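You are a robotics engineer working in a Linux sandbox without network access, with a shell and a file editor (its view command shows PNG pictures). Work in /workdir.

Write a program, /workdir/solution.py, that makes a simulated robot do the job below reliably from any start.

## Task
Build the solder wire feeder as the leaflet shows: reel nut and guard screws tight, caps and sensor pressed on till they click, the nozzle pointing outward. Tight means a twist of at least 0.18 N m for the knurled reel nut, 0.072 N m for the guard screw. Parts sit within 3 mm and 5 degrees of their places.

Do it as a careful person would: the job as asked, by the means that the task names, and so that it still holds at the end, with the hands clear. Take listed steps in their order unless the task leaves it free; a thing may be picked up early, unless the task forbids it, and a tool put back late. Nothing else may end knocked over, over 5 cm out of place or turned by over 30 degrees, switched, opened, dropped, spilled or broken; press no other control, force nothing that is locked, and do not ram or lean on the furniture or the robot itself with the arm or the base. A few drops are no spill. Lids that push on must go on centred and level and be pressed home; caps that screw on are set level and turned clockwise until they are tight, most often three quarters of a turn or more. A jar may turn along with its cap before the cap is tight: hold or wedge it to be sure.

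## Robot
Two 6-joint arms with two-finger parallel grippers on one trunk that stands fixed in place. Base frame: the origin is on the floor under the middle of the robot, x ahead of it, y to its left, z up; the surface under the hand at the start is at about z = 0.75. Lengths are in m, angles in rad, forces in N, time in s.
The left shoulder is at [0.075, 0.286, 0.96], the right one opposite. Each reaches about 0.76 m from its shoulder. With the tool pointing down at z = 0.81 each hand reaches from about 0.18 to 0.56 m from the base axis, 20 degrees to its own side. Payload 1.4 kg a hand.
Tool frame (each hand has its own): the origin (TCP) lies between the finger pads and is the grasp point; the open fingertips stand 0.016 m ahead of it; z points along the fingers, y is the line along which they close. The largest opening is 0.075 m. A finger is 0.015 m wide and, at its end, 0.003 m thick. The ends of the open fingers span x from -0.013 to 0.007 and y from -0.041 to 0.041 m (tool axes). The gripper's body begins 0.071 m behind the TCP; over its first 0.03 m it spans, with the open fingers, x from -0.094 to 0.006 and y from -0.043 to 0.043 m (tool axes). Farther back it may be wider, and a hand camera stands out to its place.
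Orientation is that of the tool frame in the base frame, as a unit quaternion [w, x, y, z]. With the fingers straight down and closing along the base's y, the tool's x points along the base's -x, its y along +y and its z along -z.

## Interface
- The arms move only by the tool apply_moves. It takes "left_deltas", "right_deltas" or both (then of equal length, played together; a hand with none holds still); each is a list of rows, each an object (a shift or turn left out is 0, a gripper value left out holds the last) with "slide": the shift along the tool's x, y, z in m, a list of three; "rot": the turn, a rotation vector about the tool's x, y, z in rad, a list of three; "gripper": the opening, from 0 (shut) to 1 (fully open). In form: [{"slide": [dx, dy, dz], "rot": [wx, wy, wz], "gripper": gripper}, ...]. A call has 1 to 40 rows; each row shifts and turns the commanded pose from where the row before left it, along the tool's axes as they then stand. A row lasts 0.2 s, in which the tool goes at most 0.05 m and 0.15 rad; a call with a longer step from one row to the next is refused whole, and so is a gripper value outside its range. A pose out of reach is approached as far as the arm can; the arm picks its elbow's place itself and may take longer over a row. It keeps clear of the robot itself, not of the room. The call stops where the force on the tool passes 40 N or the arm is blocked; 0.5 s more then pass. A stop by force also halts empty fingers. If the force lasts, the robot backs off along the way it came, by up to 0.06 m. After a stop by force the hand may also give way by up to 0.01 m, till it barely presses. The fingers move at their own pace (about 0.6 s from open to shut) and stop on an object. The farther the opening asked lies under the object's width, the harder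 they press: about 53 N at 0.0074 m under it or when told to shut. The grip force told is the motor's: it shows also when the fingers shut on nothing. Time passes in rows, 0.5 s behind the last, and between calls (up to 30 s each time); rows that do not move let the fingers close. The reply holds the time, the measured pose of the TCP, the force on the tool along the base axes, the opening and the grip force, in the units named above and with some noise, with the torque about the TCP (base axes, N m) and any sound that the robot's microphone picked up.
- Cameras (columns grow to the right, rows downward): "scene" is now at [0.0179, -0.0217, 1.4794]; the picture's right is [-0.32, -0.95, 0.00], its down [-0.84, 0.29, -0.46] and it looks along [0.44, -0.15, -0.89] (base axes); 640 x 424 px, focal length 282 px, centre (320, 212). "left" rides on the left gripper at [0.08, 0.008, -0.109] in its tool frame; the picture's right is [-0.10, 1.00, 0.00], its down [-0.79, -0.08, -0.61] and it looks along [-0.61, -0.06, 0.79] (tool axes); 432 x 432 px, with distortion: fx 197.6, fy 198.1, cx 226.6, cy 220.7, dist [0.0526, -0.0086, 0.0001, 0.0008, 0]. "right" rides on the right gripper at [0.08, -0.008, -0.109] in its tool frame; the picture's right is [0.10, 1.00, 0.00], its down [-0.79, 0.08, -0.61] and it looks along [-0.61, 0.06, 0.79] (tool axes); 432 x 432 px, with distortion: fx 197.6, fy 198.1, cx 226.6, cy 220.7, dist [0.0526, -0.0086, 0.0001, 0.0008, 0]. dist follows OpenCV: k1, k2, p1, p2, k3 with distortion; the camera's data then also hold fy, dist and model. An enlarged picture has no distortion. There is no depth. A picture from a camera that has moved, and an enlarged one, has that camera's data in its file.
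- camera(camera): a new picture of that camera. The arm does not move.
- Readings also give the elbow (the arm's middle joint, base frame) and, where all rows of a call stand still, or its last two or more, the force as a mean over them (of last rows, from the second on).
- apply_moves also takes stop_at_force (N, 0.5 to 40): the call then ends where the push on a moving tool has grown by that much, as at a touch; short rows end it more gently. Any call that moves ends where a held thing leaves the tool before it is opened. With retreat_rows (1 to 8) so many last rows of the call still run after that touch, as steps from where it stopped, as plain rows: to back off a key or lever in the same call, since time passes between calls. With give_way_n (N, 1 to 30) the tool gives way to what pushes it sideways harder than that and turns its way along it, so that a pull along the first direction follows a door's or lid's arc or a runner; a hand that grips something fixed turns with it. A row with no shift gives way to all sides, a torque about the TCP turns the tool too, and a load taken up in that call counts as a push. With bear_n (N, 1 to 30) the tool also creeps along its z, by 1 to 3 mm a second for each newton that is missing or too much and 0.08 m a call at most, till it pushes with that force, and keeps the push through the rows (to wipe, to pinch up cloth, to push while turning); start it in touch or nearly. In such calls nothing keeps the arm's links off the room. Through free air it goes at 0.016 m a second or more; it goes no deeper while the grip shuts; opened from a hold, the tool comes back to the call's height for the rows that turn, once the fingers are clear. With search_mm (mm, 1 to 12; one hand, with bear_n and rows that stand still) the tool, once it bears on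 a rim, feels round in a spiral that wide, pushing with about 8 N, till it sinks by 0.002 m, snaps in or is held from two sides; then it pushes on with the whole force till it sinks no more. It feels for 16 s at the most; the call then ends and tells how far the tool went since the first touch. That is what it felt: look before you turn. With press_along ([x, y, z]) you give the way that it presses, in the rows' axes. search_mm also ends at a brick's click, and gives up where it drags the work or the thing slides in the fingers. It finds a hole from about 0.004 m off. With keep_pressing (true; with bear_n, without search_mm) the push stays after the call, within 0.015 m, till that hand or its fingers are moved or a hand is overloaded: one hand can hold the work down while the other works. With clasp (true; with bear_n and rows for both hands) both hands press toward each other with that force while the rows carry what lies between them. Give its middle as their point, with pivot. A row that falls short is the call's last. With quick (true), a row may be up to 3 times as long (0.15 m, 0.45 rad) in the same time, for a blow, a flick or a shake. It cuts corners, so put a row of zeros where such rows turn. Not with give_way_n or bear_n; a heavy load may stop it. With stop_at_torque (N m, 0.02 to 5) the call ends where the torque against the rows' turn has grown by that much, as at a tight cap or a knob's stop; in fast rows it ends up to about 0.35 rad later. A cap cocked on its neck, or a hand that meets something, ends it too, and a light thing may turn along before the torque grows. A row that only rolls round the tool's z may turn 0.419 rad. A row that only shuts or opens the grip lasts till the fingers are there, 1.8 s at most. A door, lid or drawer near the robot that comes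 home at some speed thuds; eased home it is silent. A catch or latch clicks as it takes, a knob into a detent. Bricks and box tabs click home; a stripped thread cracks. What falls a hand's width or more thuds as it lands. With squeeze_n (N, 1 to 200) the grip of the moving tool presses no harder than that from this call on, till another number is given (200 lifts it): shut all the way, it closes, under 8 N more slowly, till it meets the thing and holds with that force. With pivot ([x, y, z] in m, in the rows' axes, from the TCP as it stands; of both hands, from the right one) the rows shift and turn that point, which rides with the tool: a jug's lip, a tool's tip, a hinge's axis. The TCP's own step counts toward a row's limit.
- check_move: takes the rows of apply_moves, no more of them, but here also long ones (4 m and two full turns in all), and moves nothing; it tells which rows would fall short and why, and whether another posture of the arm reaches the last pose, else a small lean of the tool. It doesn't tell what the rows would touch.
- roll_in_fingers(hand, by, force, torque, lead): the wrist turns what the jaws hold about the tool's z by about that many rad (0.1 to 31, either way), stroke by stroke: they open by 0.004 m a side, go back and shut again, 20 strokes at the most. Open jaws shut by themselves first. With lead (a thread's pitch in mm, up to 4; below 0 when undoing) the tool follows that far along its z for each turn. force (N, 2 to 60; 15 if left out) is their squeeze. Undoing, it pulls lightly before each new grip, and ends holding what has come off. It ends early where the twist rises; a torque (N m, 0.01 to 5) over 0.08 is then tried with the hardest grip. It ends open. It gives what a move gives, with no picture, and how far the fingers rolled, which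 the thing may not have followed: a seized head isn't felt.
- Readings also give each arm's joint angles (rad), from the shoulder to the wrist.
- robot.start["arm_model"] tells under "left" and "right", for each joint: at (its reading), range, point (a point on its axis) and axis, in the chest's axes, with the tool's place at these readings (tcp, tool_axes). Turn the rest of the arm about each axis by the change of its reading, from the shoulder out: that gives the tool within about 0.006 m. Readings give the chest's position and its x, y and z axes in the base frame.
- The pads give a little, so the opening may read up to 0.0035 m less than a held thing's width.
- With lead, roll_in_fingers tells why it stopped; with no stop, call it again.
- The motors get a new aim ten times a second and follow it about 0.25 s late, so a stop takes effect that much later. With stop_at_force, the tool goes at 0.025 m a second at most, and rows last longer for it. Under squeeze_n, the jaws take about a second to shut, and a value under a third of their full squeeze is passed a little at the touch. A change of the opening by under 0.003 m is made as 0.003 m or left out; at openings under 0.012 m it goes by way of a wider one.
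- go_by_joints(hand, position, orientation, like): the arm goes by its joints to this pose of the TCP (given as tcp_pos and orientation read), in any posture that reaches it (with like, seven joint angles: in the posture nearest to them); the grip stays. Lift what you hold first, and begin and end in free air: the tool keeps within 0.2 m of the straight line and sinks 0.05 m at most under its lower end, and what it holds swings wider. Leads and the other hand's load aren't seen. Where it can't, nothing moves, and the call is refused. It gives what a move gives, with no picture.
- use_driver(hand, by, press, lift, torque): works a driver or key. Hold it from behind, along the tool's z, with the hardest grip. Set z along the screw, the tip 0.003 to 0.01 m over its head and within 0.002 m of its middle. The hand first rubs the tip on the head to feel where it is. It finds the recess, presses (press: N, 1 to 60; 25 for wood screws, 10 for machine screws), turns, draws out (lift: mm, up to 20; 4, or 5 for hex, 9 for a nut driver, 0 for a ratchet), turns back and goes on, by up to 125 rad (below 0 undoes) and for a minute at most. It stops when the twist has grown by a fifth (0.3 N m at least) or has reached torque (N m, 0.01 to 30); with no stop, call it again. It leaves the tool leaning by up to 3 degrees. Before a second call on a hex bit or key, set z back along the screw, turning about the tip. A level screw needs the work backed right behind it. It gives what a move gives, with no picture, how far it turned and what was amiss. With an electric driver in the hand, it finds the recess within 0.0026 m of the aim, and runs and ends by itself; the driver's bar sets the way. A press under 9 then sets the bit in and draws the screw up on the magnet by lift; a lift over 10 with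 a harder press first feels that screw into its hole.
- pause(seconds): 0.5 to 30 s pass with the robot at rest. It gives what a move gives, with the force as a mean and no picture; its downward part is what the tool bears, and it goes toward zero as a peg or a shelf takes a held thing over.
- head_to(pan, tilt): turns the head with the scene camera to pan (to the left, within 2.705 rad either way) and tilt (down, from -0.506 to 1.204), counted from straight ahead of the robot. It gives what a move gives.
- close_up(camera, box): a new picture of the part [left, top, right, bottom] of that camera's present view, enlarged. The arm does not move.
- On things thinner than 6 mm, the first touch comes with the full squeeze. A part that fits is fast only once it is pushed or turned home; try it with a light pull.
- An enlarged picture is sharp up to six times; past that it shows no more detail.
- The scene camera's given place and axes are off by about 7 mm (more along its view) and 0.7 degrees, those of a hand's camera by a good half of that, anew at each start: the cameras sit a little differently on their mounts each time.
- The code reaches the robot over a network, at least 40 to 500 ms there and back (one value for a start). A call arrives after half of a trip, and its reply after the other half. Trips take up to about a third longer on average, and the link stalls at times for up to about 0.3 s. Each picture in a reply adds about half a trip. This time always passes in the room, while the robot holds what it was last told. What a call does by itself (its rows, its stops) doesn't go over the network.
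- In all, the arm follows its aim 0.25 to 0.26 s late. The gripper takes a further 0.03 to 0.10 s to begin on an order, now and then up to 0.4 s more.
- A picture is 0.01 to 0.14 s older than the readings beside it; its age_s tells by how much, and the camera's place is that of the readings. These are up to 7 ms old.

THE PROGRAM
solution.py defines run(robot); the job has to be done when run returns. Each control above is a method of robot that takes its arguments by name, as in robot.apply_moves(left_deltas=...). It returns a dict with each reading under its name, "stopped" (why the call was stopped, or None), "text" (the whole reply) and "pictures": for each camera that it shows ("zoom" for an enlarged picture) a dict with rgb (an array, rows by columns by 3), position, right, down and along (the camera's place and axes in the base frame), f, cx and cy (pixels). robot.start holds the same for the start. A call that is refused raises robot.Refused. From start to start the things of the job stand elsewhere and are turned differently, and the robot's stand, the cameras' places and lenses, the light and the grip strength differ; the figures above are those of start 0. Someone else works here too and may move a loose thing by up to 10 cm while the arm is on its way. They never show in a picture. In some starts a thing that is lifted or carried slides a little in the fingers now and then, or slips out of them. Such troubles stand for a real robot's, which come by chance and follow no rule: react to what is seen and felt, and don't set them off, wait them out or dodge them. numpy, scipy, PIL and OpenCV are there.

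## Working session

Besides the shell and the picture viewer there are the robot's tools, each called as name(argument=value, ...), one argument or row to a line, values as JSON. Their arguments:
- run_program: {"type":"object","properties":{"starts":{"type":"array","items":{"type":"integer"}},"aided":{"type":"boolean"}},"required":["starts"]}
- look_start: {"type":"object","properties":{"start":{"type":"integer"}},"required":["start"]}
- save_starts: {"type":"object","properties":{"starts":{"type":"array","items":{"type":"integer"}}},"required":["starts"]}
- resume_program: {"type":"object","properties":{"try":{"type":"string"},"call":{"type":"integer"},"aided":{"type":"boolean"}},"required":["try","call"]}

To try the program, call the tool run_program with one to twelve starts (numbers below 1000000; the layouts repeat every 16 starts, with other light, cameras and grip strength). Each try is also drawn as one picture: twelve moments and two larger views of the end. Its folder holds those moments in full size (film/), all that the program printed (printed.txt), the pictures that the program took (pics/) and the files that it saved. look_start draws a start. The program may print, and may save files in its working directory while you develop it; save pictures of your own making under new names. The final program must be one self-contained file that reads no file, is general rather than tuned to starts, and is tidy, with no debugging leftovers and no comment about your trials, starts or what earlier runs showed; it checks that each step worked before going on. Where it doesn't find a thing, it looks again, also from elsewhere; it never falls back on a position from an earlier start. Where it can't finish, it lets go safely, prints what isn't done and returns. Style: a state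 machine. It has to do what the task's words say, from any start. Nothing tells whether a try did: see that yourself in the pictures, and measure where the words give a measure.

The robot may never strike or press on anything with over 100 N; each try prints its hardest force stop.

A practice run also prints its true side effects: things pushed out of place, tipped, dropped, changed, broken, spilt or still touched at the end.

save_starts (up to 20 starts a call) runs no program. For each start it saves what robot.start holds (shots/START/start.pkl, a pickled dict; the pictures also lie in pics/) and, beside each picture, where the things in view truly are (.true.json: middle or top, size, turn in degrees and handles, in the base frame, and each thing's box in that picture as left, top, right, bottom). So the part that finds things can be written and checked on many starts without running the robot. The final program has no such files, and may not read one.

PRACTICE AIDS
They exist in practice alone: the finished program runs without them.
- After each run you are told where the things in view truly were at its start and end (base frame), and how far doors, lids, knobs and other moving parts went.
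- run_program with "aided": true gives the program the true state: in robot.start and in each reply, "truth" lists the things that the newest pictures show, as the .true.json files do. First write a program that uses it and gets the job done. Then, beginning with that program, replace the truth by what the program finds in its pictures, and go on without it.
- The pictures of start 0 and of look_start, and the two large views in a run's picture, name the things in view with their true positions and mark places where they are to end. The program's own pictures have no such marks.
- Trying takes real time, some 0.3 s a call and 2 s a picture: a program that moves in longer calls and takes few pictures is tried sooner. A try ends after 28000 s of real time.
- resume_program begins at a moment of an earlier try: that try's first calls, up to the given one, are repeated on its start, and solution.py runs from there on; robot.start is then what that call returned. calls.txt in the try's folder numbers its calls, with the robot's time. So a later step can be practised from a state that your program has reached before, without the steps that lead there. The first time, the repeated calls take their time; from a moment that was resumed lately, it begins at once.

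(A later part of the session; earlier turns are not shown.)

```bash
cd /workdir && cat src/j_job.py
```

```text
# ---------------------------------------------------------------- the job

PECKS = np.array([(0, 0), (1, 0), (-1, 0), (0, 1), (0, -1), (2, 0), (-2, 0)])


class Job(Cell):
    """The state machine. Each state is a method that returns the next one."""

    def __init__(self, robot):
        super().__init__(robot)
        self.todo, self.tries, self.barred, self.refuted, self.trouble = list(STEPS), Counter(), [], [], None
        self.picture = self.found = self.hiding = self.looks = self.last_seen = None
        self.arm = self.part = self.move = self.turning = self.target = self.sighted = self.aside = self.shown = None

    def advance(self, state):
        try:
            return state()
        except Stuck as trouble:
            if self.trouble:
                return self.report
            self.trouble = trouble
            return self.give_up

    @property
    def step(self):
        return self.todo[0]

    def count(self, what):
        """Count something that happens within the present step, and tell how often it has."""
        self.tries[len(self.todo), what] += 1
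        return self.tries[len(self.todo), what]

    def attempt(self, failure, most):
        count = self.count(failure)
        if count > most:
            raise Stuck(failure.format(self.step.kind.name))
        return count

    def wanted(self):
        """How many parts of each kind have to be lying about."""
        kinds = Counter(step.kind for step in dict.fromkeys(self.todo) if step not in self.fitted)
        return kinds - Counter(arm.holding for arm in self.arms)

    def missing(self):
        return self.wanted() - Counter(part.kind for part in self.loose)

    def planner(self, part):
        relief = self.relief(part)
        spots = free_spots(relief, self.bench, part.kind.shape.radius)
        return Planner(self.arms, relief, part.kind, self.step.goals(self.chassis), self.step.rise, spots, self.barred)

    def best_move(self, part):
        planner = self.planner(part)
        frame = grounded(part.kind.shape, part.pose, self.level)
        move = planner.plan(frame)
        return move if move.cost < np.inf else planner.snatch(frame, self.relief())

    def still_holds(self):
        return self.arm.width > self.move.width - 4 * MM

    def carry(self, rise):
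        """Carry the held part to that height over its goal and see how it sits in the fingers; true if all went well."""
        arm, tool = self.arm, self.move.goal @ inv(self.arm.held)
        if self.still_holds() and not self.go(arm, shift(z=rise) @ tool):
            self.barred += [(arm, tool)] * self.still_holds()
            return False
        if self.still_holds():
            self.sight_held(arm)
        return self.still_holds()

    def let_go(self, rise):
        arm = self.arm
        arm.glide(arm.tool, trust=0.0)
        arm.grip(self.relief().roomy(arm.tool, self.move.opening))
        arm.holding = None
        arm.glide(arm.tool_at(ascent(arm, arm.joints, arm.tool[2, 3] + rise)[-1]))

    # ---- states: finding out where things are

    def begin(self):
        rows = {arm.name + "_deltas": arm.rows([np.linspace(arm.joints, PARKED, 30)]) for arm in self.arms}
        count = max(map(len, rows.values()))
        self.link("apply_moves", **{key: some + [{}] * (count - len(some)) for key, some in rows.items()})
        self.link("head_to", **HEAD)
        for arm in self.arms:
            arm.aim = arm.read
            if not (arm.find_camera() or arm.find_camera()):
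                raise Stuck("a hand's camera doesn't show its fingers")
        return self.survey

    def survey(self):
        """Take the whole bench in from the head, and find the chassis there."""
        self.attempt("the chassis or the {} isn't found", 8)
        for arm in self.arms:
            self.park(arm)
        self.picture = self.scene_picture()
        coarse, fine = self.from_above(self.picture)
        self.bench = bench_outline(fine, self.level)
        if self.stand is None:
            stand = find_tool_stand(coarse, fine, self.level)
            self.stand = stand.pose if stand and stand.quality > 0.4 else None
        before = None if self.hiding is None else self.chassis
        found = find_chassis(coarse, fine, self.level, self.assembly(), self.on_bench(), before)
        if found.quality < 0.55:
            return self.survey
        if before is not None and np.less(gap(found.pose, before), (0.006, 0.03)).all():
            return self.take_stock
        self.found = found.pose
        self.calibration.place_chassis(found.pose, 0.012, 0.02)
        unknown = fine.cover([self.bench]) & ~fine.green & ~fine.mask(self.things(), 8)
        self.clutter = slabs_of_clutter(fine, unknown, self.level)
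        return self.calibrate if before is None else self.take_stock

    def calibrate(self):
        """See the chassis from several postures of each arm, which shows how arms and head are really set."""
        deck = apply(self.chassis, rectangle(200, 80, DECK + 8) * MM)
        for arm in self.arms:
            earlier = []
            for _ in range(6):
                goal, _ = self.vantage(arm, deck, earlier)
                if goal is None or len(earlier) == 3:
                    break
                self.go(arm, goal)
                if self.sight_chassis(arm, apply(self.chassis, CHASSIS.cloud), 0.02 if earlier else 0.045) is not None:
                    earlier.append(arm.joints)
            if not earlier:
                return self.survey
        self.scene_fix = self.chassis @ inv(self.found) @ self.scene_fix
        if self.stand is not None:
            self.stand = self.chassis @ inv(self.found) @ self.stand
        return self.take_stock

    def take_stock(self):
        """Find the loose parts in the head's picture; known ones that it doesn't show are kept in mind."""
        _, view = self.from_above(self.picture)
        known, self.loose, self.picture, self.bench = self.loose, [], None, bench_outline(view, self.level)
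        found, left = find_parts(view, list(self.wanted()), self.bench, self.things())
        found = [(score - 0.25 * sum(norm(frame[:2, 3] - spot[:2]) < 0.02 for spot in self.refuted), Part(kind, frame))
                 for score, kind, frame in found]
        for part in [part for score, part in sorted(found, key=lambda one: -one[0]) if score > 0.4] + known:
            if self.missing()[part.kind] and all(norm(part.middle - other.middle) > 0.012 for other in self.loose):
                self.loose.append(part)
        self.clutter = slabs_of_clutter(view, left, self.level)
        points, odds = self.hiding_places(view, left)
        if self.last_seen is not None:
            odds *= 1 + 20 * np.exp(-(norm(points[:, :2] - self.last_seen[:2], axis=1) / 0.1) ** 2)
        self.hiding, self.looks = (points, odds), 0
        return self.search

    def search(self):
        """Look with a hand's camera for what the head's has missed."""
        points, odds = self.hiding
        if not self.missing() or any(arm.holding for arm in self.arms) or not (odds > 0.02).any() or self.looks > 10:
            return self.choose
        sample = points[self.random.choice(len(points), 300, p=odds / odds.sum())]
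        close = norm(sample[:, None] - sample, axis=-1) < 0.07
        sample = sample[close[close.sum(1).argmax()]][:40]
        (goal, shown), arm = max(((self.vantage(arm, sample), arm) for arm in self.arms), key=lambda one: one[0][1].sum())
        odds[norm(points[:, None] - sample, axis=-1).min(1) < 0.015] *= 0.4
        self.looks += 1 if shown.any() else 0.3
        if not shown.any():
            return self.search
        self.go(arm, goal)
        view, middle = arm.look(sample[shown], 0.025), sample[shown].mean(0)
        patch = overlap(circle(0.26, self.level, middle, 12), self.bench)
        found, _ = find_parts(view, list(self.missing()), patch, arm.in_hand() + self.things())
        for score, kind, frame in found:
            if self.missing()[kind] and score > 0.5:
                self.loose.append(Part(kind, frame))
        seen = view.holds(view.pixel(points), 25) & (norm(points - middle, axis=1) < 0.12)
        for shape, frame, _ in arm.in_hand() + self.things():
            seen[seen] = ~shape.hides(apply(inv(frame), view.eye), apply(inv(frame), points[seen]), 3 * MM)
        odds[seen] *= 0.02
        return self.search

    # ---- states: bringing a part to its place

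    def choose(self):
        if not self.todo:
            return self.finish
        if self.step in self.fitted:
            return self.fasten
        if self.arm and self.arm.holding:
            return self.replan
        plans = [(self.best_move(part), part) for part in self.loose if part.kind is self.step.kind]
        if not plans:
            return self.survey
        self.move, self.part = min(plans, key=lambda plan: plan[0].cost)
        if self.move.cost == np.inf:
            self.attempt("the {} can't be reached", 3)
            return self.doubt
        self.arm = self.move.arm
        cramped = self.part.kind is SCREW and self.move.askew is not None
        return self.inspect if cramped and self.part.inspector is not self.arm else self.pick

    def inspect(self):
        """Look at a part from where the view is free, as it isn't from where the hand is to take it."""
        self.attempt("the {} can't be picked up", 24)
        arm, part, shape = self.arm, self.part, self.part.kind.shape
        top = np.r_[part.middle[:2], apply(part.pose, shape.cloud)[:, 2].max() + 3 * MM]
        goal, _ = self.vantage(arm, np.vstack([circle(2 * shape.radius, self.level + 3 * MM, top, 12), [top] * 6]))
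        part.inspector = None
        if goal is None or not self.go(arm, goal) or not self.sight_part(arm, part, 0.02, self.level + MM, 3.5 * MM):
            return self.doubt
        part.inspector = arm
        return self.choose

    def pick(self):
        self.attempt("the {} can't be picked up", 24)
        part, move, arm, expected = self.part, self.move, self.arm, self.part.pose
        relief, goal = self.relief(part), grounded(part.kind.shape, part.pose, self.level) @ move.approach
        opening = relief.roomy(goal, move.opening) if move.askew is None else move.opening
        if not self.go(arm, shift(z=PICK_RISE) @ goal, opening):
            return self.miss
        if not self.sight_part(arm, part, 0.014, self.level + MM, 3.5 * MM) and part.inspector is not arm:
            return self.inspect
        distance, angle = gap(expected, part.pose)
        goal = grounded(part.kind.shape, part.pose, self.level + MM) @ move.approach
        if angle > 0.2 or distance > 0.003 and self.relief(part).cost(arm, goal[None], opening, 0.0)[0] > move.cost + 1:
            return self.choose
        there = self.reach_round(arm, part, move.approach)
        off = inv(arm.tool) @ part.pose @ move.approach
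        if not there or arm.grip(0, squeeze_n=200) < 2.5 * MM:
            return self.miss
        if move.askew is None and abs(arm.width + MM - move.width) > 2.5 * MM:
            return self.miss
        arm.holding, arm.doubt, move.width = part.kind, 1.2 * MM * (part.kind is not SCREW), arm.width + MM
        arm.held = shift(off[0, 3], 0, off[2, 3]) @ ry(rotvec(off)[1]) @ inv(move.grip)
        self.loose.remove(part)
        arm.glide(shift(z=PICK_RISE) @ arm.tool)
        return self.set_aside if move.goal is None else self.show if move.rest is None else self.stage

    def doubt(self):
        """The part isn't where it was thought to be, or not to be had there: look again, less ready to believe it."""
        self.loose.remove(self.part)
        self.refuted.append(self.part.middle)
        self.last_seen = self.part.middle
        return self.survey

    def miss(self):
        """Back away from a grip that didn't work out, and prefer others from now on."""
        self.barred.append((self.arm, self.part.pose @ self.move.approach))
        self.part.inspector = None
        self.let_go(PICK_RISE)
        return self.choose

    def lost(self):
        self.arm.holding, self.last_seen = None, self.arm.tool[:3, 3]
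        return self.survey

    def replan(self):
        """The part has slid in the fingers or the chassis has moved: go on from there, if the hand can."""
        if not self.still_holds():
            return self.lost
        move = self.planner(self.part).mount_as_held(self.move)
        if move.cost == np.inf:
            self.barred.append((self.arm, self.move.goal @ self.move.grip))
            return self.set_aside
        self.move = move
        return self.hover

    def set_aside(self):
        if not self.still_holds():
            return self.lost
        self.attempt("the {} can't be put down", 8)
        move = self.planner(self.part).put_down(self.move, self.part.pose[2, :3])
        if move.cost == np.inf:
            raise Stuck("there is no room to put the %s down" % self.part.kind.name)
        self.move = move
        return self.stage

    def stage(self):
        """Set the part down on the bench, to take it anew."""
        arm, move = self.arm, self.move
        if not self.carry(0.02):
            return self.set_aside
        if np.greater(gap(inv(arm.held), move.grip), (0.005, 0.12)).any():
            return self.set_aside
        arm.glide(shift(z=0.007) @ move.goal @ inv(arm.held))
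        arm.touch_down()
        print("put", delta(arm.tool @ arm.held, move.goal), arm.reading("ft_force"))
        self.let_go(PICK_RISE)
        self.loose.append(Part(self.part.kind, move.rest))
        return self.finish if self.trouble else self.choose

    def show(self):
        """A screw is too small for the hand's camera to tell how it sits, so the head has a look from the side."""
        arm = self.arm
        if self.step.kind is SCREW and self.still_holds():
            self.sight_profile(arm)
        self.shown = arm.held
        return self.replan if np.greater(gap(inv(arm.held), self.move.grip), (0.005, 0.08)).any() else self.hover

    def hover(self):
        """Hold the part over its place and look at both."""
        self.attempt("the {} can't be brought over its place", 40)
        arm, step, move = self.arm, self.step, self.move
        self.target = inv(self.chassis) @ move.goal
        if not self.carry(step.rise):
            return self.replan
        if step.kind is SCREW and gap(arm.held, self.shown)[0] > 2 * MM and self.count("slid") < 5:
            return self.show
        self.sighted, self.aside = self.sight_guard(arm, step) if step.kind is SCREW else (self.sight_place(arm, step), np.zeros(3))
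        if self.sighted is None:
            return self.survey
        if self.aside is None:
            self.attempt("the guard isn't seen on its posts", 3)
            return self.set_aside
        needed = self.sighted @ self.target @ inv(arm.held)
        return self.replan if np.greater(gap(needed, move.goal @ move.grip), (0.005, 0.08)).any() else self.insert

    def insert(self):
        """Lower the part onto its place; each further try aims a little to another side."""
        arm, step, clicks = self.arm, self.step, self.link.clicks
        tries = self.attempt("the {} won't go on", 3 * len(PECKS)) - 1
        across = unit((self.sighted @ self.target @ inv(arm.held))[:3, 1] * (1, 1, 0))
        aside = self.aside + step.play * PECKS[tries % len(PECKS)] @ [np.cross(across, UP), across]

        def tool(height):
            return shift(*aside + (height - step.release) * UP) @ self.sighted @ self.target @ inv(arm.held)

        def height():
            print("  at", delta(arm.tool, tool(step.release)), arm.reading("ft_force"))
            return arm.tool[2, 3] - tool(0)[2, 3] + FLEX * max(arm.push, 0)

        if not arm.settle(tool(step.entry + 3 * MM), 0.6 * MM, 1.5 * MM, 4):
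            self.barred.append((arm, tool(step.release)))
            return self.replan
        if step.kind is SCREW:
            arm.glide(tool(step.release), 0.07, 0.0)
            height()
            return self.steer
        arm.glide(tool(max(step.entry - 8 * MM, step.release - 3 * MM)), 0.07, 0.0)
        entered = height() < step.entry + (2 if step.shallow else -3) * MM
        if entered and step.entry - step.release > 9 * MM:
            arm.glide(tool(step.release - 3 * MM), 0.14, 0.0)
        if step.clicks and self.link.clicks == clicks and self.still_holds():
            for force in (18, 24, 30):
                arm.press(force)
                if height() > step.release + 4 * MM or self.link.clicks > clicks or not self.still_holds():
                    break
            arm.press(4)
        seated = self.link.clicks > clicks if step.clicks else entered and height() < step.release + 4 * MM
        if not self.still_holds():
            return self.release
        if seated and (step is not REEL_NUT or self.thread_catches()):
            return self.release
        return self.withdraw

    def steer(self):
        """The guard gives way to a screw that enters off its middle: steer the screw till the guard sits true."""
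        arm, step, depth = self.arm, self.step, 0
        for _ in range(4):
            chassis, off = self.sight_guard(arm, step)
            if off is None or not self.still_holds():
                break
            depth = step.place(chassis, step.entry)[2, 3] - (arm.tool @ arm.held)[2, 3]
            print("   depth", depth)
            if depth < 1.5 * MM:
                break
            if depth > 2.5 * MM and not off.any():
                return self.release
            arm.settle(shift(*-off + (depth + step.release - step.entry) * UP) @ arm.tool, 0.5 * MM, MM, 2)
        return self.withdraw if self.still_holds() and (depth < 1.5 * MM or not arm.is_held_down()) else self.release

    def thread_catches(self):
        """Turn the nut on as far as the hand can, and try it with a light pull."""
        arm, angles = self.arm, radians(np.arange(0, 181, 5))
        tools = turned(arm.aimed, rz(-angles), (arm.tool @ arm.held)[:3, 3])
        free = self.relief().cost(arm, shift(z=5 * MM) @ tools, self.move.opening, 0.025) < 3
        tools[:, 2, 3] -= self.step.pitch * angles / (2 * pi)
        count = 3 + np.argmin(np.r_[free[3:], False])
        arm.play(arm.rows([arm.nearest(tools[:count])], 0.6) + STILL, 0.0, stop_at_torque=self.step.torque / 2)
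        print("  caught after", 5 * count, arm.tool[2, 3] - (self.sighted @ self.target @ inv(arm.held))[2, 3], arm.reading("ft_force"))
        return arm.is_held_down()

    def withdraw(self):
        """Lift a part that didn't go on; after a round of tries it is put down to be taken anew."""
        arm, step = self.arm, self.step
        arm.glide(shift(z=(self.sighted @ self.target)[2, 3] + step.rise - (arm.tool @ arm.held)[2, 3]) @ arm.aimed, 0.3, 0.0)
        return self.show if self.tries[len(self.todo), "the {} won't go on"] % len(PECKS) else self.set_aside

    def release(self):
        self.let_go(self.step.rise)
        self.fitted[self.step] = self.target
        return self.check

    def check(self):
        """See that the part sits where it should by now, from elsewhere too if need be."""
        step, arm, tightened = self.step, self.arm, self.step.pitch and self.todo.count(self.step) == 1
        chassis, seen = self.sight_fitted(arm, step)
        if seen is None:
            goal, _ = self.vantage(arm, apply(self.chassis @ self.fitted[step], step.kind.shape.cloud[::7]) + 3 * MM * UP)
            if goal is not None and self.go(arm, goal):
                chassis, seen = self.sight_fitted(arm, step)
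        if chassis is None:
            self.todo.pop(0)
            return self.survey
        if seen is None:
            return self.gone
        off = (seen - self.fitted[step])[:3, 3]
        astray = off[2] > (3 if step.pitch else 4.5) * MM and not step.clicks
        if step is GUARD_PLATE:
            astray = norm(off[:2]) > 1.8 * MM or off[2] > 3.5 * MM or gap(seen, self.fitted[step])[1] > 0.07
        elif step.kind is SCREW and not tightened:
            astray = off[2] > 0 or np.any(self.sight_guard(arm, step)[1])
        if astray and self.count("astray") <= 2:
            self.sighted, self.target = chassis, seen
            return self.fasten if tightened else self.retake
        self.todo.pop(0)
        return self.choose

    def retake(self):
        """Take hold again of a part that sits askew in its place."""
        arm, tool = self.arm, self.sighted @ self.target @ inv(self.arm.held)
        self.go(arm, shift(z=self.step.rise) @ tool, self.move.opening)
        arm.settle(tool, 1.3 * MM, MM)
        arm.grip(0, squeeze_n=200)
        if self.step.pitch and arm.is_held_down():
            self.let_go(self.step.rise)
            self.todo.pop(0)
            return self.choose
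        arm.holding = self.step.kind
        del self.fitted[self.step]
        return self.withdraw

    def gone(self):
        """The part isn't in its place: it has to be found and set on again."""
        if self.step.pitch and self.todo.count(self.step) == 1:
            self.todo.insert(0, self.step)
        self.last_seen = (self.chassis @ self.fitted.pop(self.step))[:3, 3]
        return self.survey

    # ---- states: tightening

    def fasten(self):
        """Bring the open fingers round a screw's head or the nut."""
        self.attempt("the {} can't be gripped to turn it", 6)
        step, relief = self.step, self.relief(self.step)
        point, width = step.place(self.chassis, step.floor)[:3, 3], step.kind.holds[0][1]
        turning = max((Turning(arm, relief, point, width, tilt) for arm, tilt in product(self.arms, TILTS)),
                      key=lambda one: one.worth)
        if turning.worth == -np.inf:
            raise Stuck("the %s can't be reached to turn it" % step.kind.name)
        self.turning, self.arm, arm = turning, turning.arm, turning.arm
        print("  turning", arm.name, round(degrees(turning.span)), tilt_of(turning.tool))
        self.go(arm, turning.at(0, 0.03), turning.opening)
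        self.sighted = self.sight_place(arm, step)
        if self.sighted is None:
            return self.survey
        turning.point = step.place(self.sighted, step.floor)[:3, 3]
        if norm(turning.point - point) > 0.006:
            return self.fasten
        arm.settle(turning.at(0, 0.007), 1.2 * MM, 2 * MM)
        if step.kind is SCREW:
            floor = arm.touch_down()
            print("  floor", floor - turning.point[2], arm.reading("ft_force"))
            turning.point[2] = floor + 1.2 * MM
            arm.glide(turning.at(0, 2.5 * MM))
        return self.stroke

    def stroke(self):
        """Turn clockwise once: briskly while it runs free, slowly and with the full grip once it is snug."""
        step, turning, arm = self.step, self.turning, self.arm
        self.attempt("the {} won't come tight", 12 + int(24 * pi / turning.span))
        arm.settle(turning.at(0), 1.0 * MM, 0.5 * MM)
        if abs(arm.grip(0, squeeze_n=200 if turning.snug else step.squeeze) - turning.width + MM) > 2 * MM:
            arm.grip(turning.opening)
            arm.glide(turning.at(0, 0.03))
            return self.fasten if self.sight_fitted(arm, step)[1] is not None or self.count("unseen") < 3 else self.gone
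        span, pace, share = (min(turning.span, 0.9), 0.2, 1.0) if turning.snug else (turning.span, 0.9, 0.6)
        sink = 0.5 * MM + step.pitch * span / (2 * pi)
        arm.play(arm.rows([turning.arc((0, span), (0, -sink))], pace), 0.0, stop_at_torque=share * step.torque)
        angle, resists = turning.angle(), "torque" in (self.link.reply["stopped"] or "")
        turning.done += angle
        print("  turned %.0f of %.0f" % (degrees(angle), degrees(turning.done)), resists, "w%.1f" % (arm.width * 1000),
              (arm.tool - turning.at(angle))[:3, 3] * 1000, arm.reading("ft_force"), arm.reading("torque") * 100)
        tight, turning.snug = turning.snug and resists, resists
        legs = [turning.arc((angle, angle), (0, 4 * MM)), turning.arc((angle, 0), (4 * MM, 4 * MM))]
        arm.play([{"gripper": turning.opening / FULLY_OPEN}] + arm.rows(legs))
        if not tight:
            return self.stroke
        arm.glide(turning.at(0, 0.03))
        self.fitted[step] = step.place(np.eye(4), step.seat)
        return self.check

    # ---- states: the end

    def give_up(self):
        return self.set_aside if self.arm and self.arm.holding else self.finish

    def finish(self):
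        for arm in self.arms:
            self.park(arm)
        return self.report

    def report(self):
        if self.todo:
            undone = [("tighten the " if step in self.fitted or step in self.todo[:k] else "fit the ") + step.kind.name
                      for k, step in enumerate(self.todo)]
            print(f"Stopped: {self.trouble}. Not done: {', '.join(undone)}.")
        else:
            print("The feeder is built.")


def run(robot):
    job = Job(robot)
    state = job.begin
    while state:
        state = job.advance(state)
```

```bash
cd /workdir && cat src/i_cell.py src/h_plan.py
```

```text
# ---------------------------------------------------------------- the bench

HEAD = {"pan": -0.2, "tilt": 0.95}
AREA = (0.12, -0.72), (0.92, 0.58)


class Part:
    """A loose part; eye is where it was last seen from, inspector the arm that went out of its way to see it."""

    eye = inspector = None

    def __init__(self, kind, frame):
        self.kind, self.pose = kind, frame

    @property
    def middle(self):
        return apply(self.pose, self.kind.shape.middle)


class Cell:
    """The robot and what is known of the bench, with the ways to look and to move about."""

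    def __init__(self, robot):
        self.link, self.calibration = Link(robot), Calibration()
        self.arms = [Arm(self.link, name, self.calibration) for name in SIDES]
        self.scene_fix, self.stand, self.bench = np.eye(4), None, None
        self.loose, self.fitted, self.clutter = [], {}, []
        self.random = np.random.default_rng(0)

    @property
    def level(self):
        return self.calibration.level

    @property
    def chassis(self):
        return self.calibration.chassis()

    def assembly(self, but=None):
        """The chassis with the parts on it, but for threaded ones, whose heights change."""
        return CHASSIS.carrying([(step.kind.shape, place) for step, place in self.fitted.items()
                                 if step is not but and not step.pitch])

    def threaded(self, but=None):
        return [(step.kind.shape, self.chassis @ place, MM) for step, place in self.fitted.items()
                if step is not but and step.pitch]

    def on_bench(self, but=None):
        stand = [] if self.stand is None else [(TOOL_STAND, self.stand, MM)]
        return stand + [(part.kind.shape, part.pose, MM) for part in self.loose if part is not but]

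    def things(self, but=None):
        return [(self.assembly(but), self.chassis, MM)] + self.threaded(but) + self.on_bench(but)

    def relief(self, but=None):
        return Relief(self.level, slabs_of(self.things(but) + [(TRUNK, TRUNK_POSE)]) + self.clutter)

    def scene_picture(self):
        """The scene camera's picture, four times enlarged, its middle put together from close-ups."""
        whole = self.link("camera", camera="scene")["pictures"]["scene"]
        rgb = np.float32(cv2.resize(whole["rgb"], None, fx=4, fy=4, interpolation=cv2.INTER_CUBIC))
        for top, left in product((70, 176, 282), (80, 240, 400)):
            tile = self.link("close_up", camera="scene", box=[left, top, left + 160, top + 106])["pictures"]["zoom"]
            patch = rgb[4 * top:4 * top + 424, 4 * left:4 * left + 640]
            dim = (patch.max(2) < 190) & (tile["rgb"].max(2) < 190)
            patch[:] = tile["rgb"] * ((patch[dim].sum() + 1) / (tile["rgb"][dim].sum() + 1))
        return dict(whole, rgb=rgb, f=4 * whole["f"], cx=4 * whole["cx"], cy=4 * whole["cy"])

    def from_above(self, picture):
        view = View(picture, self.scene_fix @ camera_pose(picture))
        return [view.from_above(*AREA, self.level, step) for step in (3 * MM, 0.8 * MM)]

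    def hiding_places(self, view, left):
        """Points on the bench, each with the odds that a part there is missed in this view."""
        x, y = np.meshgrid(*(np.arange(low + 0.01, high - 0.01, 0.01) for low, high in zip(*AREA)))
        points = np.array([point for point in np.c_[x.ravel(), y.ravel(), 0 * x.ravel() + self.level] if within_reach(point)])
        small = np.zeros(left.shape, np.uint8)
        cv2.fillPoly(small, [patch for patch in blobs(left, 6) if np.ptp(patch, axis=0).max() < 130], 1)
        column, row = np.int32(view.pixel(points)).T
        odds = np.select([mask[row, column] for mask in (
            ~view.cover([self.bench]), grown(small, 8), view.mask(self.things(), 8))], [0, 4, 1], 0.05)
        odds *= np.exp(-(norm(points - self.chassis[:3, 3], axis=1) / 0.3) ** 2)
        odds *= Relief(self.level, slabs_of(self.things())).height(points, 1) < self.level + MM
        points[:, 2] = self.relief().height(points, 1) + 2 * MM
        keep = (odds > 0) & (points[:, 2] < self.level + 0.03)
        return points[keep], odds[keep]

    def park(self, arm):
        if abs(arm.joints - PARKED).max() > 0.1:
            arm.travel(self.relief().route(arm, PARKED, arm.width))

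    def go(self, arm, goal, opening=None):
        """Bring a hand to a pose round what is in the way, the other being parked; true if it got there."""
        for other in self.arms:
            if other is not arm:
                self.park(other)
        legs = self.relief().route(arm, arm.nearest(goal), max(arm.width, opening or 0))
        if not arm.travel(legs, opening, 0.8 if arm.holding else 1.0):
            return False
        return gap(arm.tool, goal)[0] < 0.006 or arm.settle(goal, 0.005, 0.005)

    def vantage(self, arm, points, earlier=()):
        """A pose from which a hand's camera sees most of these points, unlike the earlier ones, and which it sees."""
        count, relief = 4000, self.relief()
        tools = pointing(self.random.uniform(-pi, pi, count), self.random.uniform(-0.3, 0.7, count))
        tools[:, :2, 3] = points[:, :2].mean(0) + self.random.normal(0, 0.11, (count, 2))
        tools[:, 2, 3] = points[:, 2].mean() + self.random.uniform(0.09, 0.18, count)
        cost = strain(arm, tools)
        tools, cost = tools[cost < 1.2], cost[cost < 1.2]
        hand = apply(tools, np.vstack([BODY, fingers(FULLY_OPEN)[::3]]))
        clear = ~relief.hit(hand, 24) & ~relief.hit(limb_points(arm, arm.solve(tools)), 24)
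        tools, cost = tools[clear], cost[clear]
        if not len(tools):
            return None, np.zeros(len(points), bool)
        cameras = tools @ arm.mount
        seen = apply(inv(cameras), points)
        flat, distance = seen[..., :2] / seen[..., 2:].clip(1e-3), norm(seen, axis=-1)
        shown = (abs(flat[..., 0]) < 0.85) & (flat[..., 1] > -0.9) & (flat[..., 1] < 0.1)
        rays = unit(cameras[:, None, :3, 3] - points)
        shown &= ~relief.hit(points[:, None] + rays[:, :, None] * np.geomspace(0.006, 0.14, 14)[:, None], 1)
        worth = 4 * (shown / (1 + (distance / 0.3) ** 2)).mean(1) - 0.5 * cost
        if len(earlier):
            worth += 0.6 * norm(arm.solve(tools)[:, None] - earlier, axis=-1).min(1).clip(0, 2) * shown.mean(1)
        return tools[worth.argmax()], shown[worth.argmax()]

    def sight_chassis(self, arm, around, span, but=None):
        """Look at the chassis round these points and learn from it; its pose as seen from here, or None.

        but is a step whose part may not sit where it should."""
        view, expected, shape = arm.look(around), self.chassis, self.assembly(but)
        others = arm.in_hand() + self.threaded() + self.on_bench()
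        if but in self.fitted:
            others.append((but.kind.shape, expected @ self.fitted[but], 2 * MM))
        leeway, fits = (span / 2,) * 3 + (2.5 * span,) * 3, []
        for start in (expected, slide_match(view, shape, expected, others, span)[0]):
            rough = Fit([view], shape, start, leeway, others, reach=np.clip(500 * span, 5, 16))
            fits.append(Fit([view], shape, rough.pose, leeway, others, expected=start, reach=4))
        fit = max(fits, key=lambda one: one.quality)
        if fit.quality < (0.48 if span < 0.01 else 0.55) or fit.length < 250:
            return None
        seen = inv(arm.tool) @ fit.pose
        self.calibration.learn(arm, fit)
        return arm.tool @ seen

    def sight_place(self, arm, step):
        """The chassis as seen round the place of a step, or None."""
        around = apply(step.place(self.chassis, max(step.entry / 2, 0.01)), circle(150, 0, sides=8) * MM)
        sighted = self.sight_chassis(arm, around, 0.008, step)
        return self.sight_chassis(arm, apply(self.chassis, CHASSIS.cloud), 0.03, step) if sighted is None else sighted

    def sight_part(self, arm, part, span, level, doubt):
        """Look at a loose part, in whatever rest it lies on about that level; true if that showed it.

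        A view that goes against an inspection isn't believed."""
        kind, others = part.kind, [arm.jaws()] + self.things(part)
        frame = grounded(kind.shape, part.pose, level)
        view = arm.look(apply(frame, kind.shape.cloud), span + 2 * MM)
        score, seen = fit_lying(view, kind, frame, span, others, 6)
        for rest in kind.rests:
            if score < 0.62 and rest[2, :3] @ frame[2, :3] < 0.98:
                other, place = fit_lying(view, kind, shift(*part.middle[:2], level) @ rest, span, others, 6)
                score, seen = max((score, seen), (other - 0.1, place), key=lambda one: one[0])
        seen = kind.nearest_turn(tempered(view.eye, kind.shape, seen, standing(view.eye, kind.shape, seen, level), doubt), frame)
        if score < 0.4 or part.inspector is arm and np.greater(gap(seen, frame), (0.005, 0.3)).any():
            return False
        part.pose, part.eye = seen, view.eye
        return True

    def sight_held(self, arm):
        """Look how the held part sits in the fingers; only a first look tells anything of its distance."""
        shape, expected = arm.holding.shape, arm.tool @ arm.held
        view = arm.look(apply(expected, shape.cloud), 0.011)
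        fit = fit_held(view, arm.holding, expected, arm.tool, [arm.jaws()])
        if fit.quality > 0.45:
            arm.held = inv(arm.tool) @ tempered(view.eye, shape, fit.pose, expected, arm.doubt)
            arm.doubt = 0.0

    def sight_profile(self, arm):
        """Show a held screw to the head from the side, against the bare bench; true if that told how it sits."""
        picture, relief = self.link("camera", camera="scene")["pictures"]["scene"], self.relief()
        whole, tools = View(picture, self.scene_fix @ camera_pose(picture)), []
        for *place, swing in product(np.arange(0.24, 0.34, 0.03), np.arange(-0.25, 0.26, 0.03), (1.05, 1.1, 1.15), (-0.5, 0, 0.5)):
            across = arm.side * unit(whole.eye - place)
            sideways = unit(np.cross(across, (0, arm.side, 0)))
            tools.append(pose(np.c_[sideways, across, np.cross(sideways, across)], place) @ ry(swing))
        tools = np.array(tools)
        pixels = whole.pixel(apply(tools, (0, 0, 0.015)))
        behind = np.stack([whole.on_level(pixels, self.level + height) for height in (0.006, 0.04, 0.08, 0.12)], 1)
        cost = relief.cost(arm, tools, arm.width, 0) + 3 * norm(tools[:, :3, 3] - whole.eye, axis=1)
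        cost += 0.1 * norm(arm.solve(tools) - PARKED, axis=1) + np.where(whole.holds(pixels, 55), 0, np.inf)
        cost += sum(relief.hit(behind, margin) for margin in (6, 12, 24))
        cost += [2 * (cv2.pointPolygonTest(np.float32(self.bench[:, :2]), spot[:2], True) < 0.04) for spot in behind[:, 0]]
        for _ in range(3):
            goal = tools[cost.argmin()]
            cost += 3 * (norm(tools[:, :3, 3] - goal[:3, 3], axis=1) < 0.06)
            if not self.go(arm, goal):
                return False
            u, v = np.int32(whole.pixel(arm.tool[:3, 3])).clip(53, whole.size - 53).tolist()
            picture = self.link("close_up", camera="scene", box=[u - 53, v - 35, u + 53, v + 35])["pictures"]["zoom"]
            seen = fit_profile(View(picture, whole.camera), arm.tool @ arm.held, *arm.jaws()[:2])
            if seen is not None:
                held = inv(arm.tool) @ seen
                arm.held = shift(y=(arm.held - held)[1, 3]) @ held
                return True
        return False

    def sight_fitted(self, arm, step):
        """The chassis as seen from here, and the pose on it of a step's part, or None if that isn't seen in its place."""
        chassis, shape = self.sight_place(arm, step), step.kind.shape
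        if chassis is None:
            return None, None
        place = chassis @ self.fitted[step]
        view = arm.look(apply(place, shape.cloud), 0.012)
        fit = fit_in_place(view, step, place, arm.in_hand() + self.things(step))
        print("   seated %.2f" % fit.quality, delta(fit.pose, place, np.zeros(3), place[:3, :3]))
        keep_view("check", view, pose=fit.pose, q=fit.quality, **fit.args)
        return chassis, inv(chassis) @ fit.pose if fit.quality > 0.45 else None

    def sight_guard(self, arm, step):
        """The chassis as seen from here, and how far the guard's hole for a screw is off its post: not at all
        if the guard sits true, None if it isn't seen."""
        chassis, guard = self.sight_fitted(arm, GUARD_PLATE)
        if guard is None:
            return chassis, None
        moved, mouth = guard @ inv(self.fitted[GUARD_PLATE]), step.place(np.eye(4), step.entry)[:3, 3]
        off = chassis[:3, :3] @ (apply(moved, mouth) - mouth) * (1, 1, 0)
        print("   mouth", off * 1000)
        return chassis, off * (norm(off) > 1.7 * MM or norm(rotvec(moved)[:2]) > 0.07)

    def reach_round(self, arm, part, grip):
        """Lower the open fingers round a part; true if they got there.

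        Beside a low part they feel for the bench first, whose level tells how far off in the view the part lies."""
        cloud, opening = apply(part.pose, part.kind.shape.cloud)[:, 2], arm.width
        tips = apply(part.pose @ grip, fingers(opening, FINGERTIP))[:, 2].min()
        if not arm.settle(shift(z=min(cloud.max() + 4 * MM - tips, PICK_RISE)) @ part.pose @ grip, 1.5 * MM, 3 * MM):
            return False
        if tips - cloud.min() < 4.5 * MM:
            arm.glide(shift(z=6 * MM) @ part.pose @ grip)
            level = arm.touch_down()
            print("touch", level - self.level, level - cloud.min(), arm.reading("ft_force"))
            if level - cloud.min() > 0.007:
                return False
            part.pose = standing(part.eye, part.kind.shape, part.pose, level)
            arm.glide(shift(z=2.5 * MM) @ arm.tool)
            if part.kind is SCREW:
                before, seen = part.pose, self.sight_part(arm, part, 0.006, level, 0.5 * MM)
                return ((seen or part.inspector is arm) and gap(before, part.pose)[1] < 0.4
                        and arm.settle(part.pose @ grip, 0.6 * MM, MM, 4))
        return arm.settle(part.pose @ grip, 1.3 * MM, MM)
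# ---------------------------------------------------------------- planning the moves of a part

TILTS = radians([-30, -20, -10, 0, 10, 20, 28, 35, 40, 44])
FINGER_GAP = 4.5 * MM
PICK_RISE = 0.035
STAGING_COST = 2.5


def pinch(centre, azimuth, tilt, tips, lean=0.0, opening=0.0):
    """Tool poses that have the ends of the pads about a point and the lowest fingertip at that height."""
    tool = rz(azimuth) @ rx(lean) @ pointing(0, tilt)
    across = np.clip(1.5 + 6.5 * np.asarray(tilt), -3, 6.3)[..., None] * MM
    tool[..., :3, 3] = centre - across * tool[..., :3, 0] - 15 * MM * tool[..., :3, 2]
    tool[..., 2, 3] += tips - apply(tool, fingers(opening, FINGERTIP))[..., 2].min(-1)
    return tool


class Grips:
    """The ways to hold a kind of part in one rest: tool poses in the part's frame, the widths held and their costs."""

    def __init__(self, kind, up):
        self.kind, self.up, self.rest = kind, up, kind.resting(up)
        tools, widths, tolls = [], [], []
        for rank, line, width, place in kind.closings(up):
            centre = apply(self.rest, place)
            tips = max(centre[2] - 5 * MM, 0.8 * MM)
            for side, tilt in product((pi / 2, -pi / 2), TILTS):
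                tool = inv(self.rest) @ pinch(centre, heading(self.rest[:3, :3] @ line) + side, tilt, tips)
                if not kind.shape.juts_into(apply(tool, fingers(width + 2 * MM))):
                    tools.append(tool)
                    widths.append(width)
                    tolls.append((0, 0.2, 1)[min(rank, 2)] + 4 * (kind is SCREW) * max(tilt - 0.35, 0))
        self.poses, self.widths, self.tolls = np.array(tools).reshape(-1, 4, 4), np.array(widths), np.array(tolls)

    def set_down(self, up):
        """Which grips can stand the part in that rest, and the part's poses as they let go, leaning if need be."""
        rest, chosen, leaning = self.kind.resting(up), [], []
        for index, tool in enumerate(rest @ self.poses):
            tilt = np.arctan2(-tool[2, 0], -tool[2, 2])
            lean = tilt - np.clip(tilt, TILTS[0], max(TILTS[-1], 0.7 + tool[2, 3] / 0.15))
            frame = pose(rot(lean * tool[:3, 1])) @ rest
            if abs(tool[2, 1]) < 0.05 and abs(lean) < 0.6 * self.kind.steadiness(up, tool[:3, 1]) + 1e-3:
                chosen.append(index)
                leaning.append(grounded(self.kind.shape, frame, 0.0))
        return np.array(chosen, int), np.array(leaning).reshape(-1, 4, 4)


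class Move:
    """One carry: the arm, its grip, and where the part goes; rest is how it will lie if that is on the bench.

    askew is a pose from which the fingers take the part at a slant, so that it shifts as they close."""

    def __init__(self, cost, arm=None, grip=None, width=0.0, goal=None, rest=None, askew=None):
        self.cost, self.arm, self.grip, self.width = cost, arm, grip, width
        self.goal, self.rest, self.askew = goal, rest, askew

    @property
    def opening(self):
        return self.width + 2 * FINGER_GAP

    @property
    def approach(self):
        return self.grip if self.askew is None else self.askew


class Planner:
    """Finds the next carry that brings a part to one of its goals, by way of spots on the bench where needed.

    barred lists the poses, as (arm, tool pose), at which something has gone wrong."""

    def __init__(self, arms, relief, kind, goals, rise, spots, barred=()):
        self.arms, self.relief, self.kind, self.goals, self.rise = arms, relief, kind, goals, rise
        self.spots, self.barred = spots, barred

    def bar(self, arm, tools):
        """What each pose costs for being like one that has gone wrong."""
        return sum(1.5 * (norm(tools[..., :3, 3] - tool[:3, 3], axis=-1) < 0.02) * (norm(tools - tool, axis=(-2, -1)) < 0.5)
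                   for other, tool in self.barred if other is arm)

    def cost(self, arm, tools, opening, rise):
        return self.relief.cost(arm, tools, opening, rise) + self.bar(arm, tools)

    def costs(self, arm, frames, grips, rise, chosen=slice(None)):
        """Per frame of the part and per grip."""
        tools, widths = frames @ grips.poses[chosen], grips.widths[chosen]
        cost = np.full(tools.shape[:2], np.inf)
        for width in np.unique(widths):
            same = widths == width
            cost[:, same] = self.cost(arm, tools[:, same], width + 2 * FINGER_GAP, rise)
        return cost + grips.tolls[chosen] / 2 + 0.25 * np.arccos(-tools[..., 2, 2].clip(-1, 1))

    def mounting(self, arm, grips):
        """Per grip, the best move that ends at a goal."""
        if not len(self.goals):
            return [Move(np.inf)] * len(grips.poses)
        cost = self.costs(arm, self.goals[:, None], grips, self.rise)
        tilts = np.arccos(-(self.goals[0] @ grips.poses)[:, 2, 2].clip(-1, 1))
        cost += self.kind.tilt_cost * tilts ** 2 + self.want_of_turn(cost)
        return [Move(column.min(), arm, grip, width, self.goals[column.argmin()])
                for column, grip, width in zip(cost.T, grips.poses, grips.widths)]

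    def want_of_turn(self, cost):
        """What it costs at each goal that the hand can't turn on clockwise from there, as the nut needs."""
        return (self.kind is NUT) * np.mean([np.roll(cost, k, axis=0) > 3 for k in range(1, 10)], axis=0) * 3

    def places(self, up):
        same_all_round = self.kind.folds == ROUND and abs(up[2]) > 0.9
        yaws = rz(radians(np.arange(0, 1 if same_all_round else 60 if self.kind.folds == 6 else 360, 20)))
        return np.array([shift(*spot) @ yaw for spot in self.spots for yaw in yaws])

    def plan(self, frame):
        """The first move of the cheapest way from that pose."""
        ups = self.kind.rests_from(frame[2, :3])
        grips = [Grips(self.kind, up) for up in ups]
        onward = {(arm, 0): self.mounting(arm, grips[0]) for arm in self.arms}
        here = {arm: self.costs(arm, frame[None, None], grips[0], PICK_RISE)[0] for arm in self.arms}

        def best():
            cost, move = min(((cost + move.cost, move) for arm in self.arms
                              for cost, move in zip(here[arm], onward[arm, 0])),
                             key=lambda one: one[0], default=(np.inf, Move(np.inf)))
            return Move(cost, move.arm, move.grip, move.width, move.goal, move.rest)

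        if best().cost > STAGING_COST + 1 and len(self.spots):
            onward.update({(arm, k): self.mounting(arm, grips[k]) for arm in self.arms for k in range(1, len(ups))})
            self.add_staging(grips, onward)
        return best()

    def add_staging(self, grips, onward):
        """Improve the moves onward from each grip by those that set the part down and take it anew."""
        places = [self.places(one.up) for one in grips]
        take = {(arm, k): self.costs(arm, (places[k] @ one.rest)[:, None], one, PICK_RISE)
                for arm in self.arms for k, one in enumerate(grips)}
        puts = []
        for (k, one), (j, other) in product(enumerate(grips), repeat=2):
            chosen, leaning = one.set_down(other.up)
            if len(chosen) and (j == k or other.up[2] > one.up[2] + 0.1):
                lean = np.arccos((leaning[:, 2, :3] @ other.up).clip(-1, 1))
                for arm in self.arms:
                    cost = take[arm, k] if j == k else self.costs(arm, places[j][:, None] @ leaning, one, PICK_RISE, chosen)
                    puts.append((arm, k, j, chosen, leaning, cost + STAGING_COST + 2 * lean))
        for _ in range(3):
            worth = [np.min([(take[arm, k] + [move.cost for move in onward[arm, k]]).min(1, initial=np.inf)
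                             for arm in self.arms], axis=0) for k in range(len(grips))]
            for arm, k, j, chosen, leaning, cost in puts:
                for index, frame, column in zip(chosen, leaning, cost.T + worth[j]):
                    if column.min() < onward[arm, k][index].cost:
                        place = places[j][column.argmin()]
                        onward[arm, k][index] = Move(column.min(), arm, grips[k].poses[index], grips[k].widths[index],
                                                     place @ frame, place @ grips[j].rest)

    def snatch(self, frame, whole):
        """The best grip that merely gets the part out of an awkward place: askew, leaning, or so far to one side
        that a finger sweeps the part in.

        whole is the relief with the part itself in it."""
        random, level, moves = np.random.default_rng(len(self.barred)), self.relief.level, [Move(np.inf)]
        closings = self.kind.closings(self.kind.rests_from(frame[2, :3])[0])
        height, count = apply(frame, self.kind.shape.cloud)[:, 2].max() - level, 100000 // len(closings)
        for (rank, line, width, place), spare in product(closings, np.array([-3, 2, 9, 22, 40]) * MM):
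            centre, opening = apply(frame, place), min(width + spare + 2 * FINGER_GAP, FULLY_OPEN)
            azimuth = heading(frame[:3, :3] @ line) + random.choice((pi / 2, -pi / 2), count)
            yaw, lean = random.normal(0, (0.4, 0.2), (count, 2)).T
            tilt = random.uniform(TILTS[0] - 0.1, TILTS[-1] + 0.1, count).clip(TILTS[0], TILTS[-1])
            tips = level + 0.8 * MM + 0.6 * height * random.random(count) ** 2
            aside = random.uniform(-1, 1, count) * max((opening - width) / 2 - FINGER_GAP, 0)
            tools = pinch(centre + aside[:, None] * apply(rz(azimuth + yaw), Y), azimuth + yaw, tilt, tips, lean, opening)
            upper = (tips - level + ((opening + width) / 2 + abs(aside)) * sin(abs(lean))) / height
            toll = 2 * abs(yaw) + 3 * abs(lean) + 6 * upper ** 2 + 40 * abs(aside)
            sound = (upper < 0.62) & (abs(yaw) < 0.8)
            for closing in np.arange(width, opening, 5 * MM):
                sound[sound] = ~self.relief.hit(apply(tools[sound], fingers(closing, FINGERTIP)), 1)
            for arm in self.arms:
                cost = toll + np.where(sound, self.bar(arm, tools), np.inf)
                cost[sound] += whole.cost(arm, tools[sound], opening, PICK_RISE)
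                k = cost.argmin()
                grip = inv(frame) @ pinch(centre, azimuth[k], tilt[k], tips[k])
                moves.append(Move(cost[k] + 2 * STAGING_COST + 0.3 * rank + (12 * spare if spare > 0 else 0.5), arm, grip, width + spare,
                                  askew=inv(frame) @ tools[k]))
        return min(moves, key=lambda move: move.cost)

    def mount_as_held(self, move):
        """The best move to a goal with the part as it now sits in the fingers."""
        arm, grip = move.arm, inv(move.arm.held)
        tools = self.goals @ grip
        cost = self.cost(arm, shift(z=2 * MM) @ tools, move.opening, self.rise)
        cost += self.want_of_turn(cost) + [gap(tool, move.goal @ move.grip)[1] for tool in tools]
        return Move(cost.min(), arm, grip, move.width, self.goals[cost.argmin()])

    def put_down(self, move, up):
        """The best move that sets the part on the bench as it now sits in the fingers; it lay with that axis up."""
        arm, shape, moves = move.arm, self.kind.shape, [Move(np.inf)]
        places = np.array([shift(*spot) @ yaw for spot in self.spots for yaw in rz(radians(np.arange(0, 360, 20)))])
        for tilt, rest in product(TILTS, self.kind.rests_from(up)) if len(places) else ():
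            tool = pointing(0, tilt)
            cloud, middle = apply(tool @ arm.held, shape.cloud), apply(tool @ arm.held, shape.middle)
            low = min(cloud[:, 2].min(), apply(tool, FINGER)[:, 2].min() - MM)
            tools = places @ shift(-middle[0], -middle[1], -low) @ tool
            cost = self.cost(arm, tools, move.opening, PICK_RISE) + 4 * norm(tools[:, :3, 3] - arm.tool[:3, 3], axis=1)
            goal = tools[cost.argmin()] @ arm.held
            lying = turned(goal, pose(turn_onto(goal[:3, :3] @ rest, UP)), apply(goal, shape.middle))
            lying = grounded(shape, lying, self.relief.level)
            moves.append(Move(cost.min() + 8 * gap(goal, lying)[1], arm, inv(arm.held), move.width, goal, lying))
        return min(moves, key=lambda one: one.cost)


class Turning:
    """The longest clockwise stroke that an arm can make, at one tilt, about the vertical through a point."""

    def __init__(self, arm, relief, point, width, tilt):
        self.arm, self.point, self.width, self.tool = arm, point, width, pinch(2 * MM * UP, 0, tilt, 0)
        self.opening, self.done, self.snug = width + 2 * FINGER_GAP, 0.0, False
        step = radians(5)
        azimuths = -step * np.arange(72)
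        free = relief.cost(arm, shift(*point + 4.5 * MM * UP) @ rz(azimuths) @ self.tool, self.opening, 0.025) < 2.5
        runs = [np.argmin(np.r_[np.roll(free, -k), False]) for k in range(72)]
        reach = step * (max(runs) - 1)
        self.span = min(reach - 2 * step, radians(200))
        self.first = azimuths[np.argmax(runs)] - (reach - self.span) / 2
        self.worth = self.span - abs(tilt) if self.span > 0.3 else -np.inf

    def at(self, angle, rise=0.0):
        return shift(*self.point + rise * UP) @ rz(self.first - angle) @ self.tool

    def angle(self):
        """How far into the stroke the hand stands."""
        return wrap(self.first - heading((self.arm.tool @ inv(self.tool))[:, 0]) - self.span / 2) + self.span / 2

    def arc(self, angles, rises):
        return self.arm.nearest(np.array([self.at(*place) for place in zip(np.linspace(*angles, 24), np.linspace(*rises, 24))]))


def free_spots(relief, bench, radius, count=12):
    """Places on the bench with room for a part, spread over where the hands work best."""
    x, y = np.meshgrid(np.arange(0.22, 0.53, 0.01), np.arange(-0.56, 0.5, 0.01))
    spots = np.c_[x.ravel(), y.ravel(), 0 * x.ravel() + relief.level]
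    taken = relief.layers[6] > relief.level + MM
    room = cv2.distanceTransform(np.uint8(~taken), cv2.DIST_L2, 5) * relief.CELLS[6]
    room = room[tuple(np.int32((spots[:, :2] - relief.CORNER) / relief.CELLS[6]).T)] - radius
    inland = np.array([cv2.pointPolygonTest(np.float32(bench[:, :2]), spot[:2], True) for spot in spots]) - radius
    worth = room.clip(None, 0.05) + inland.clip(None, 0.06) / 2 - norm((spots[:, :2] - (0.3, 0)) * (0.3, 0.1), axis=1)
    worth[(room < 0.008) | (inland < 0.02)] = -np.inf
    chosen = []
    while len(chosen) < count and worth.max() > -np.inf:
        chosen.append(spots[worth.argmax()])
        worth[norm(spots - chosen[-1], axis=1) < 0.07] = -np.inf
    return chosen
```

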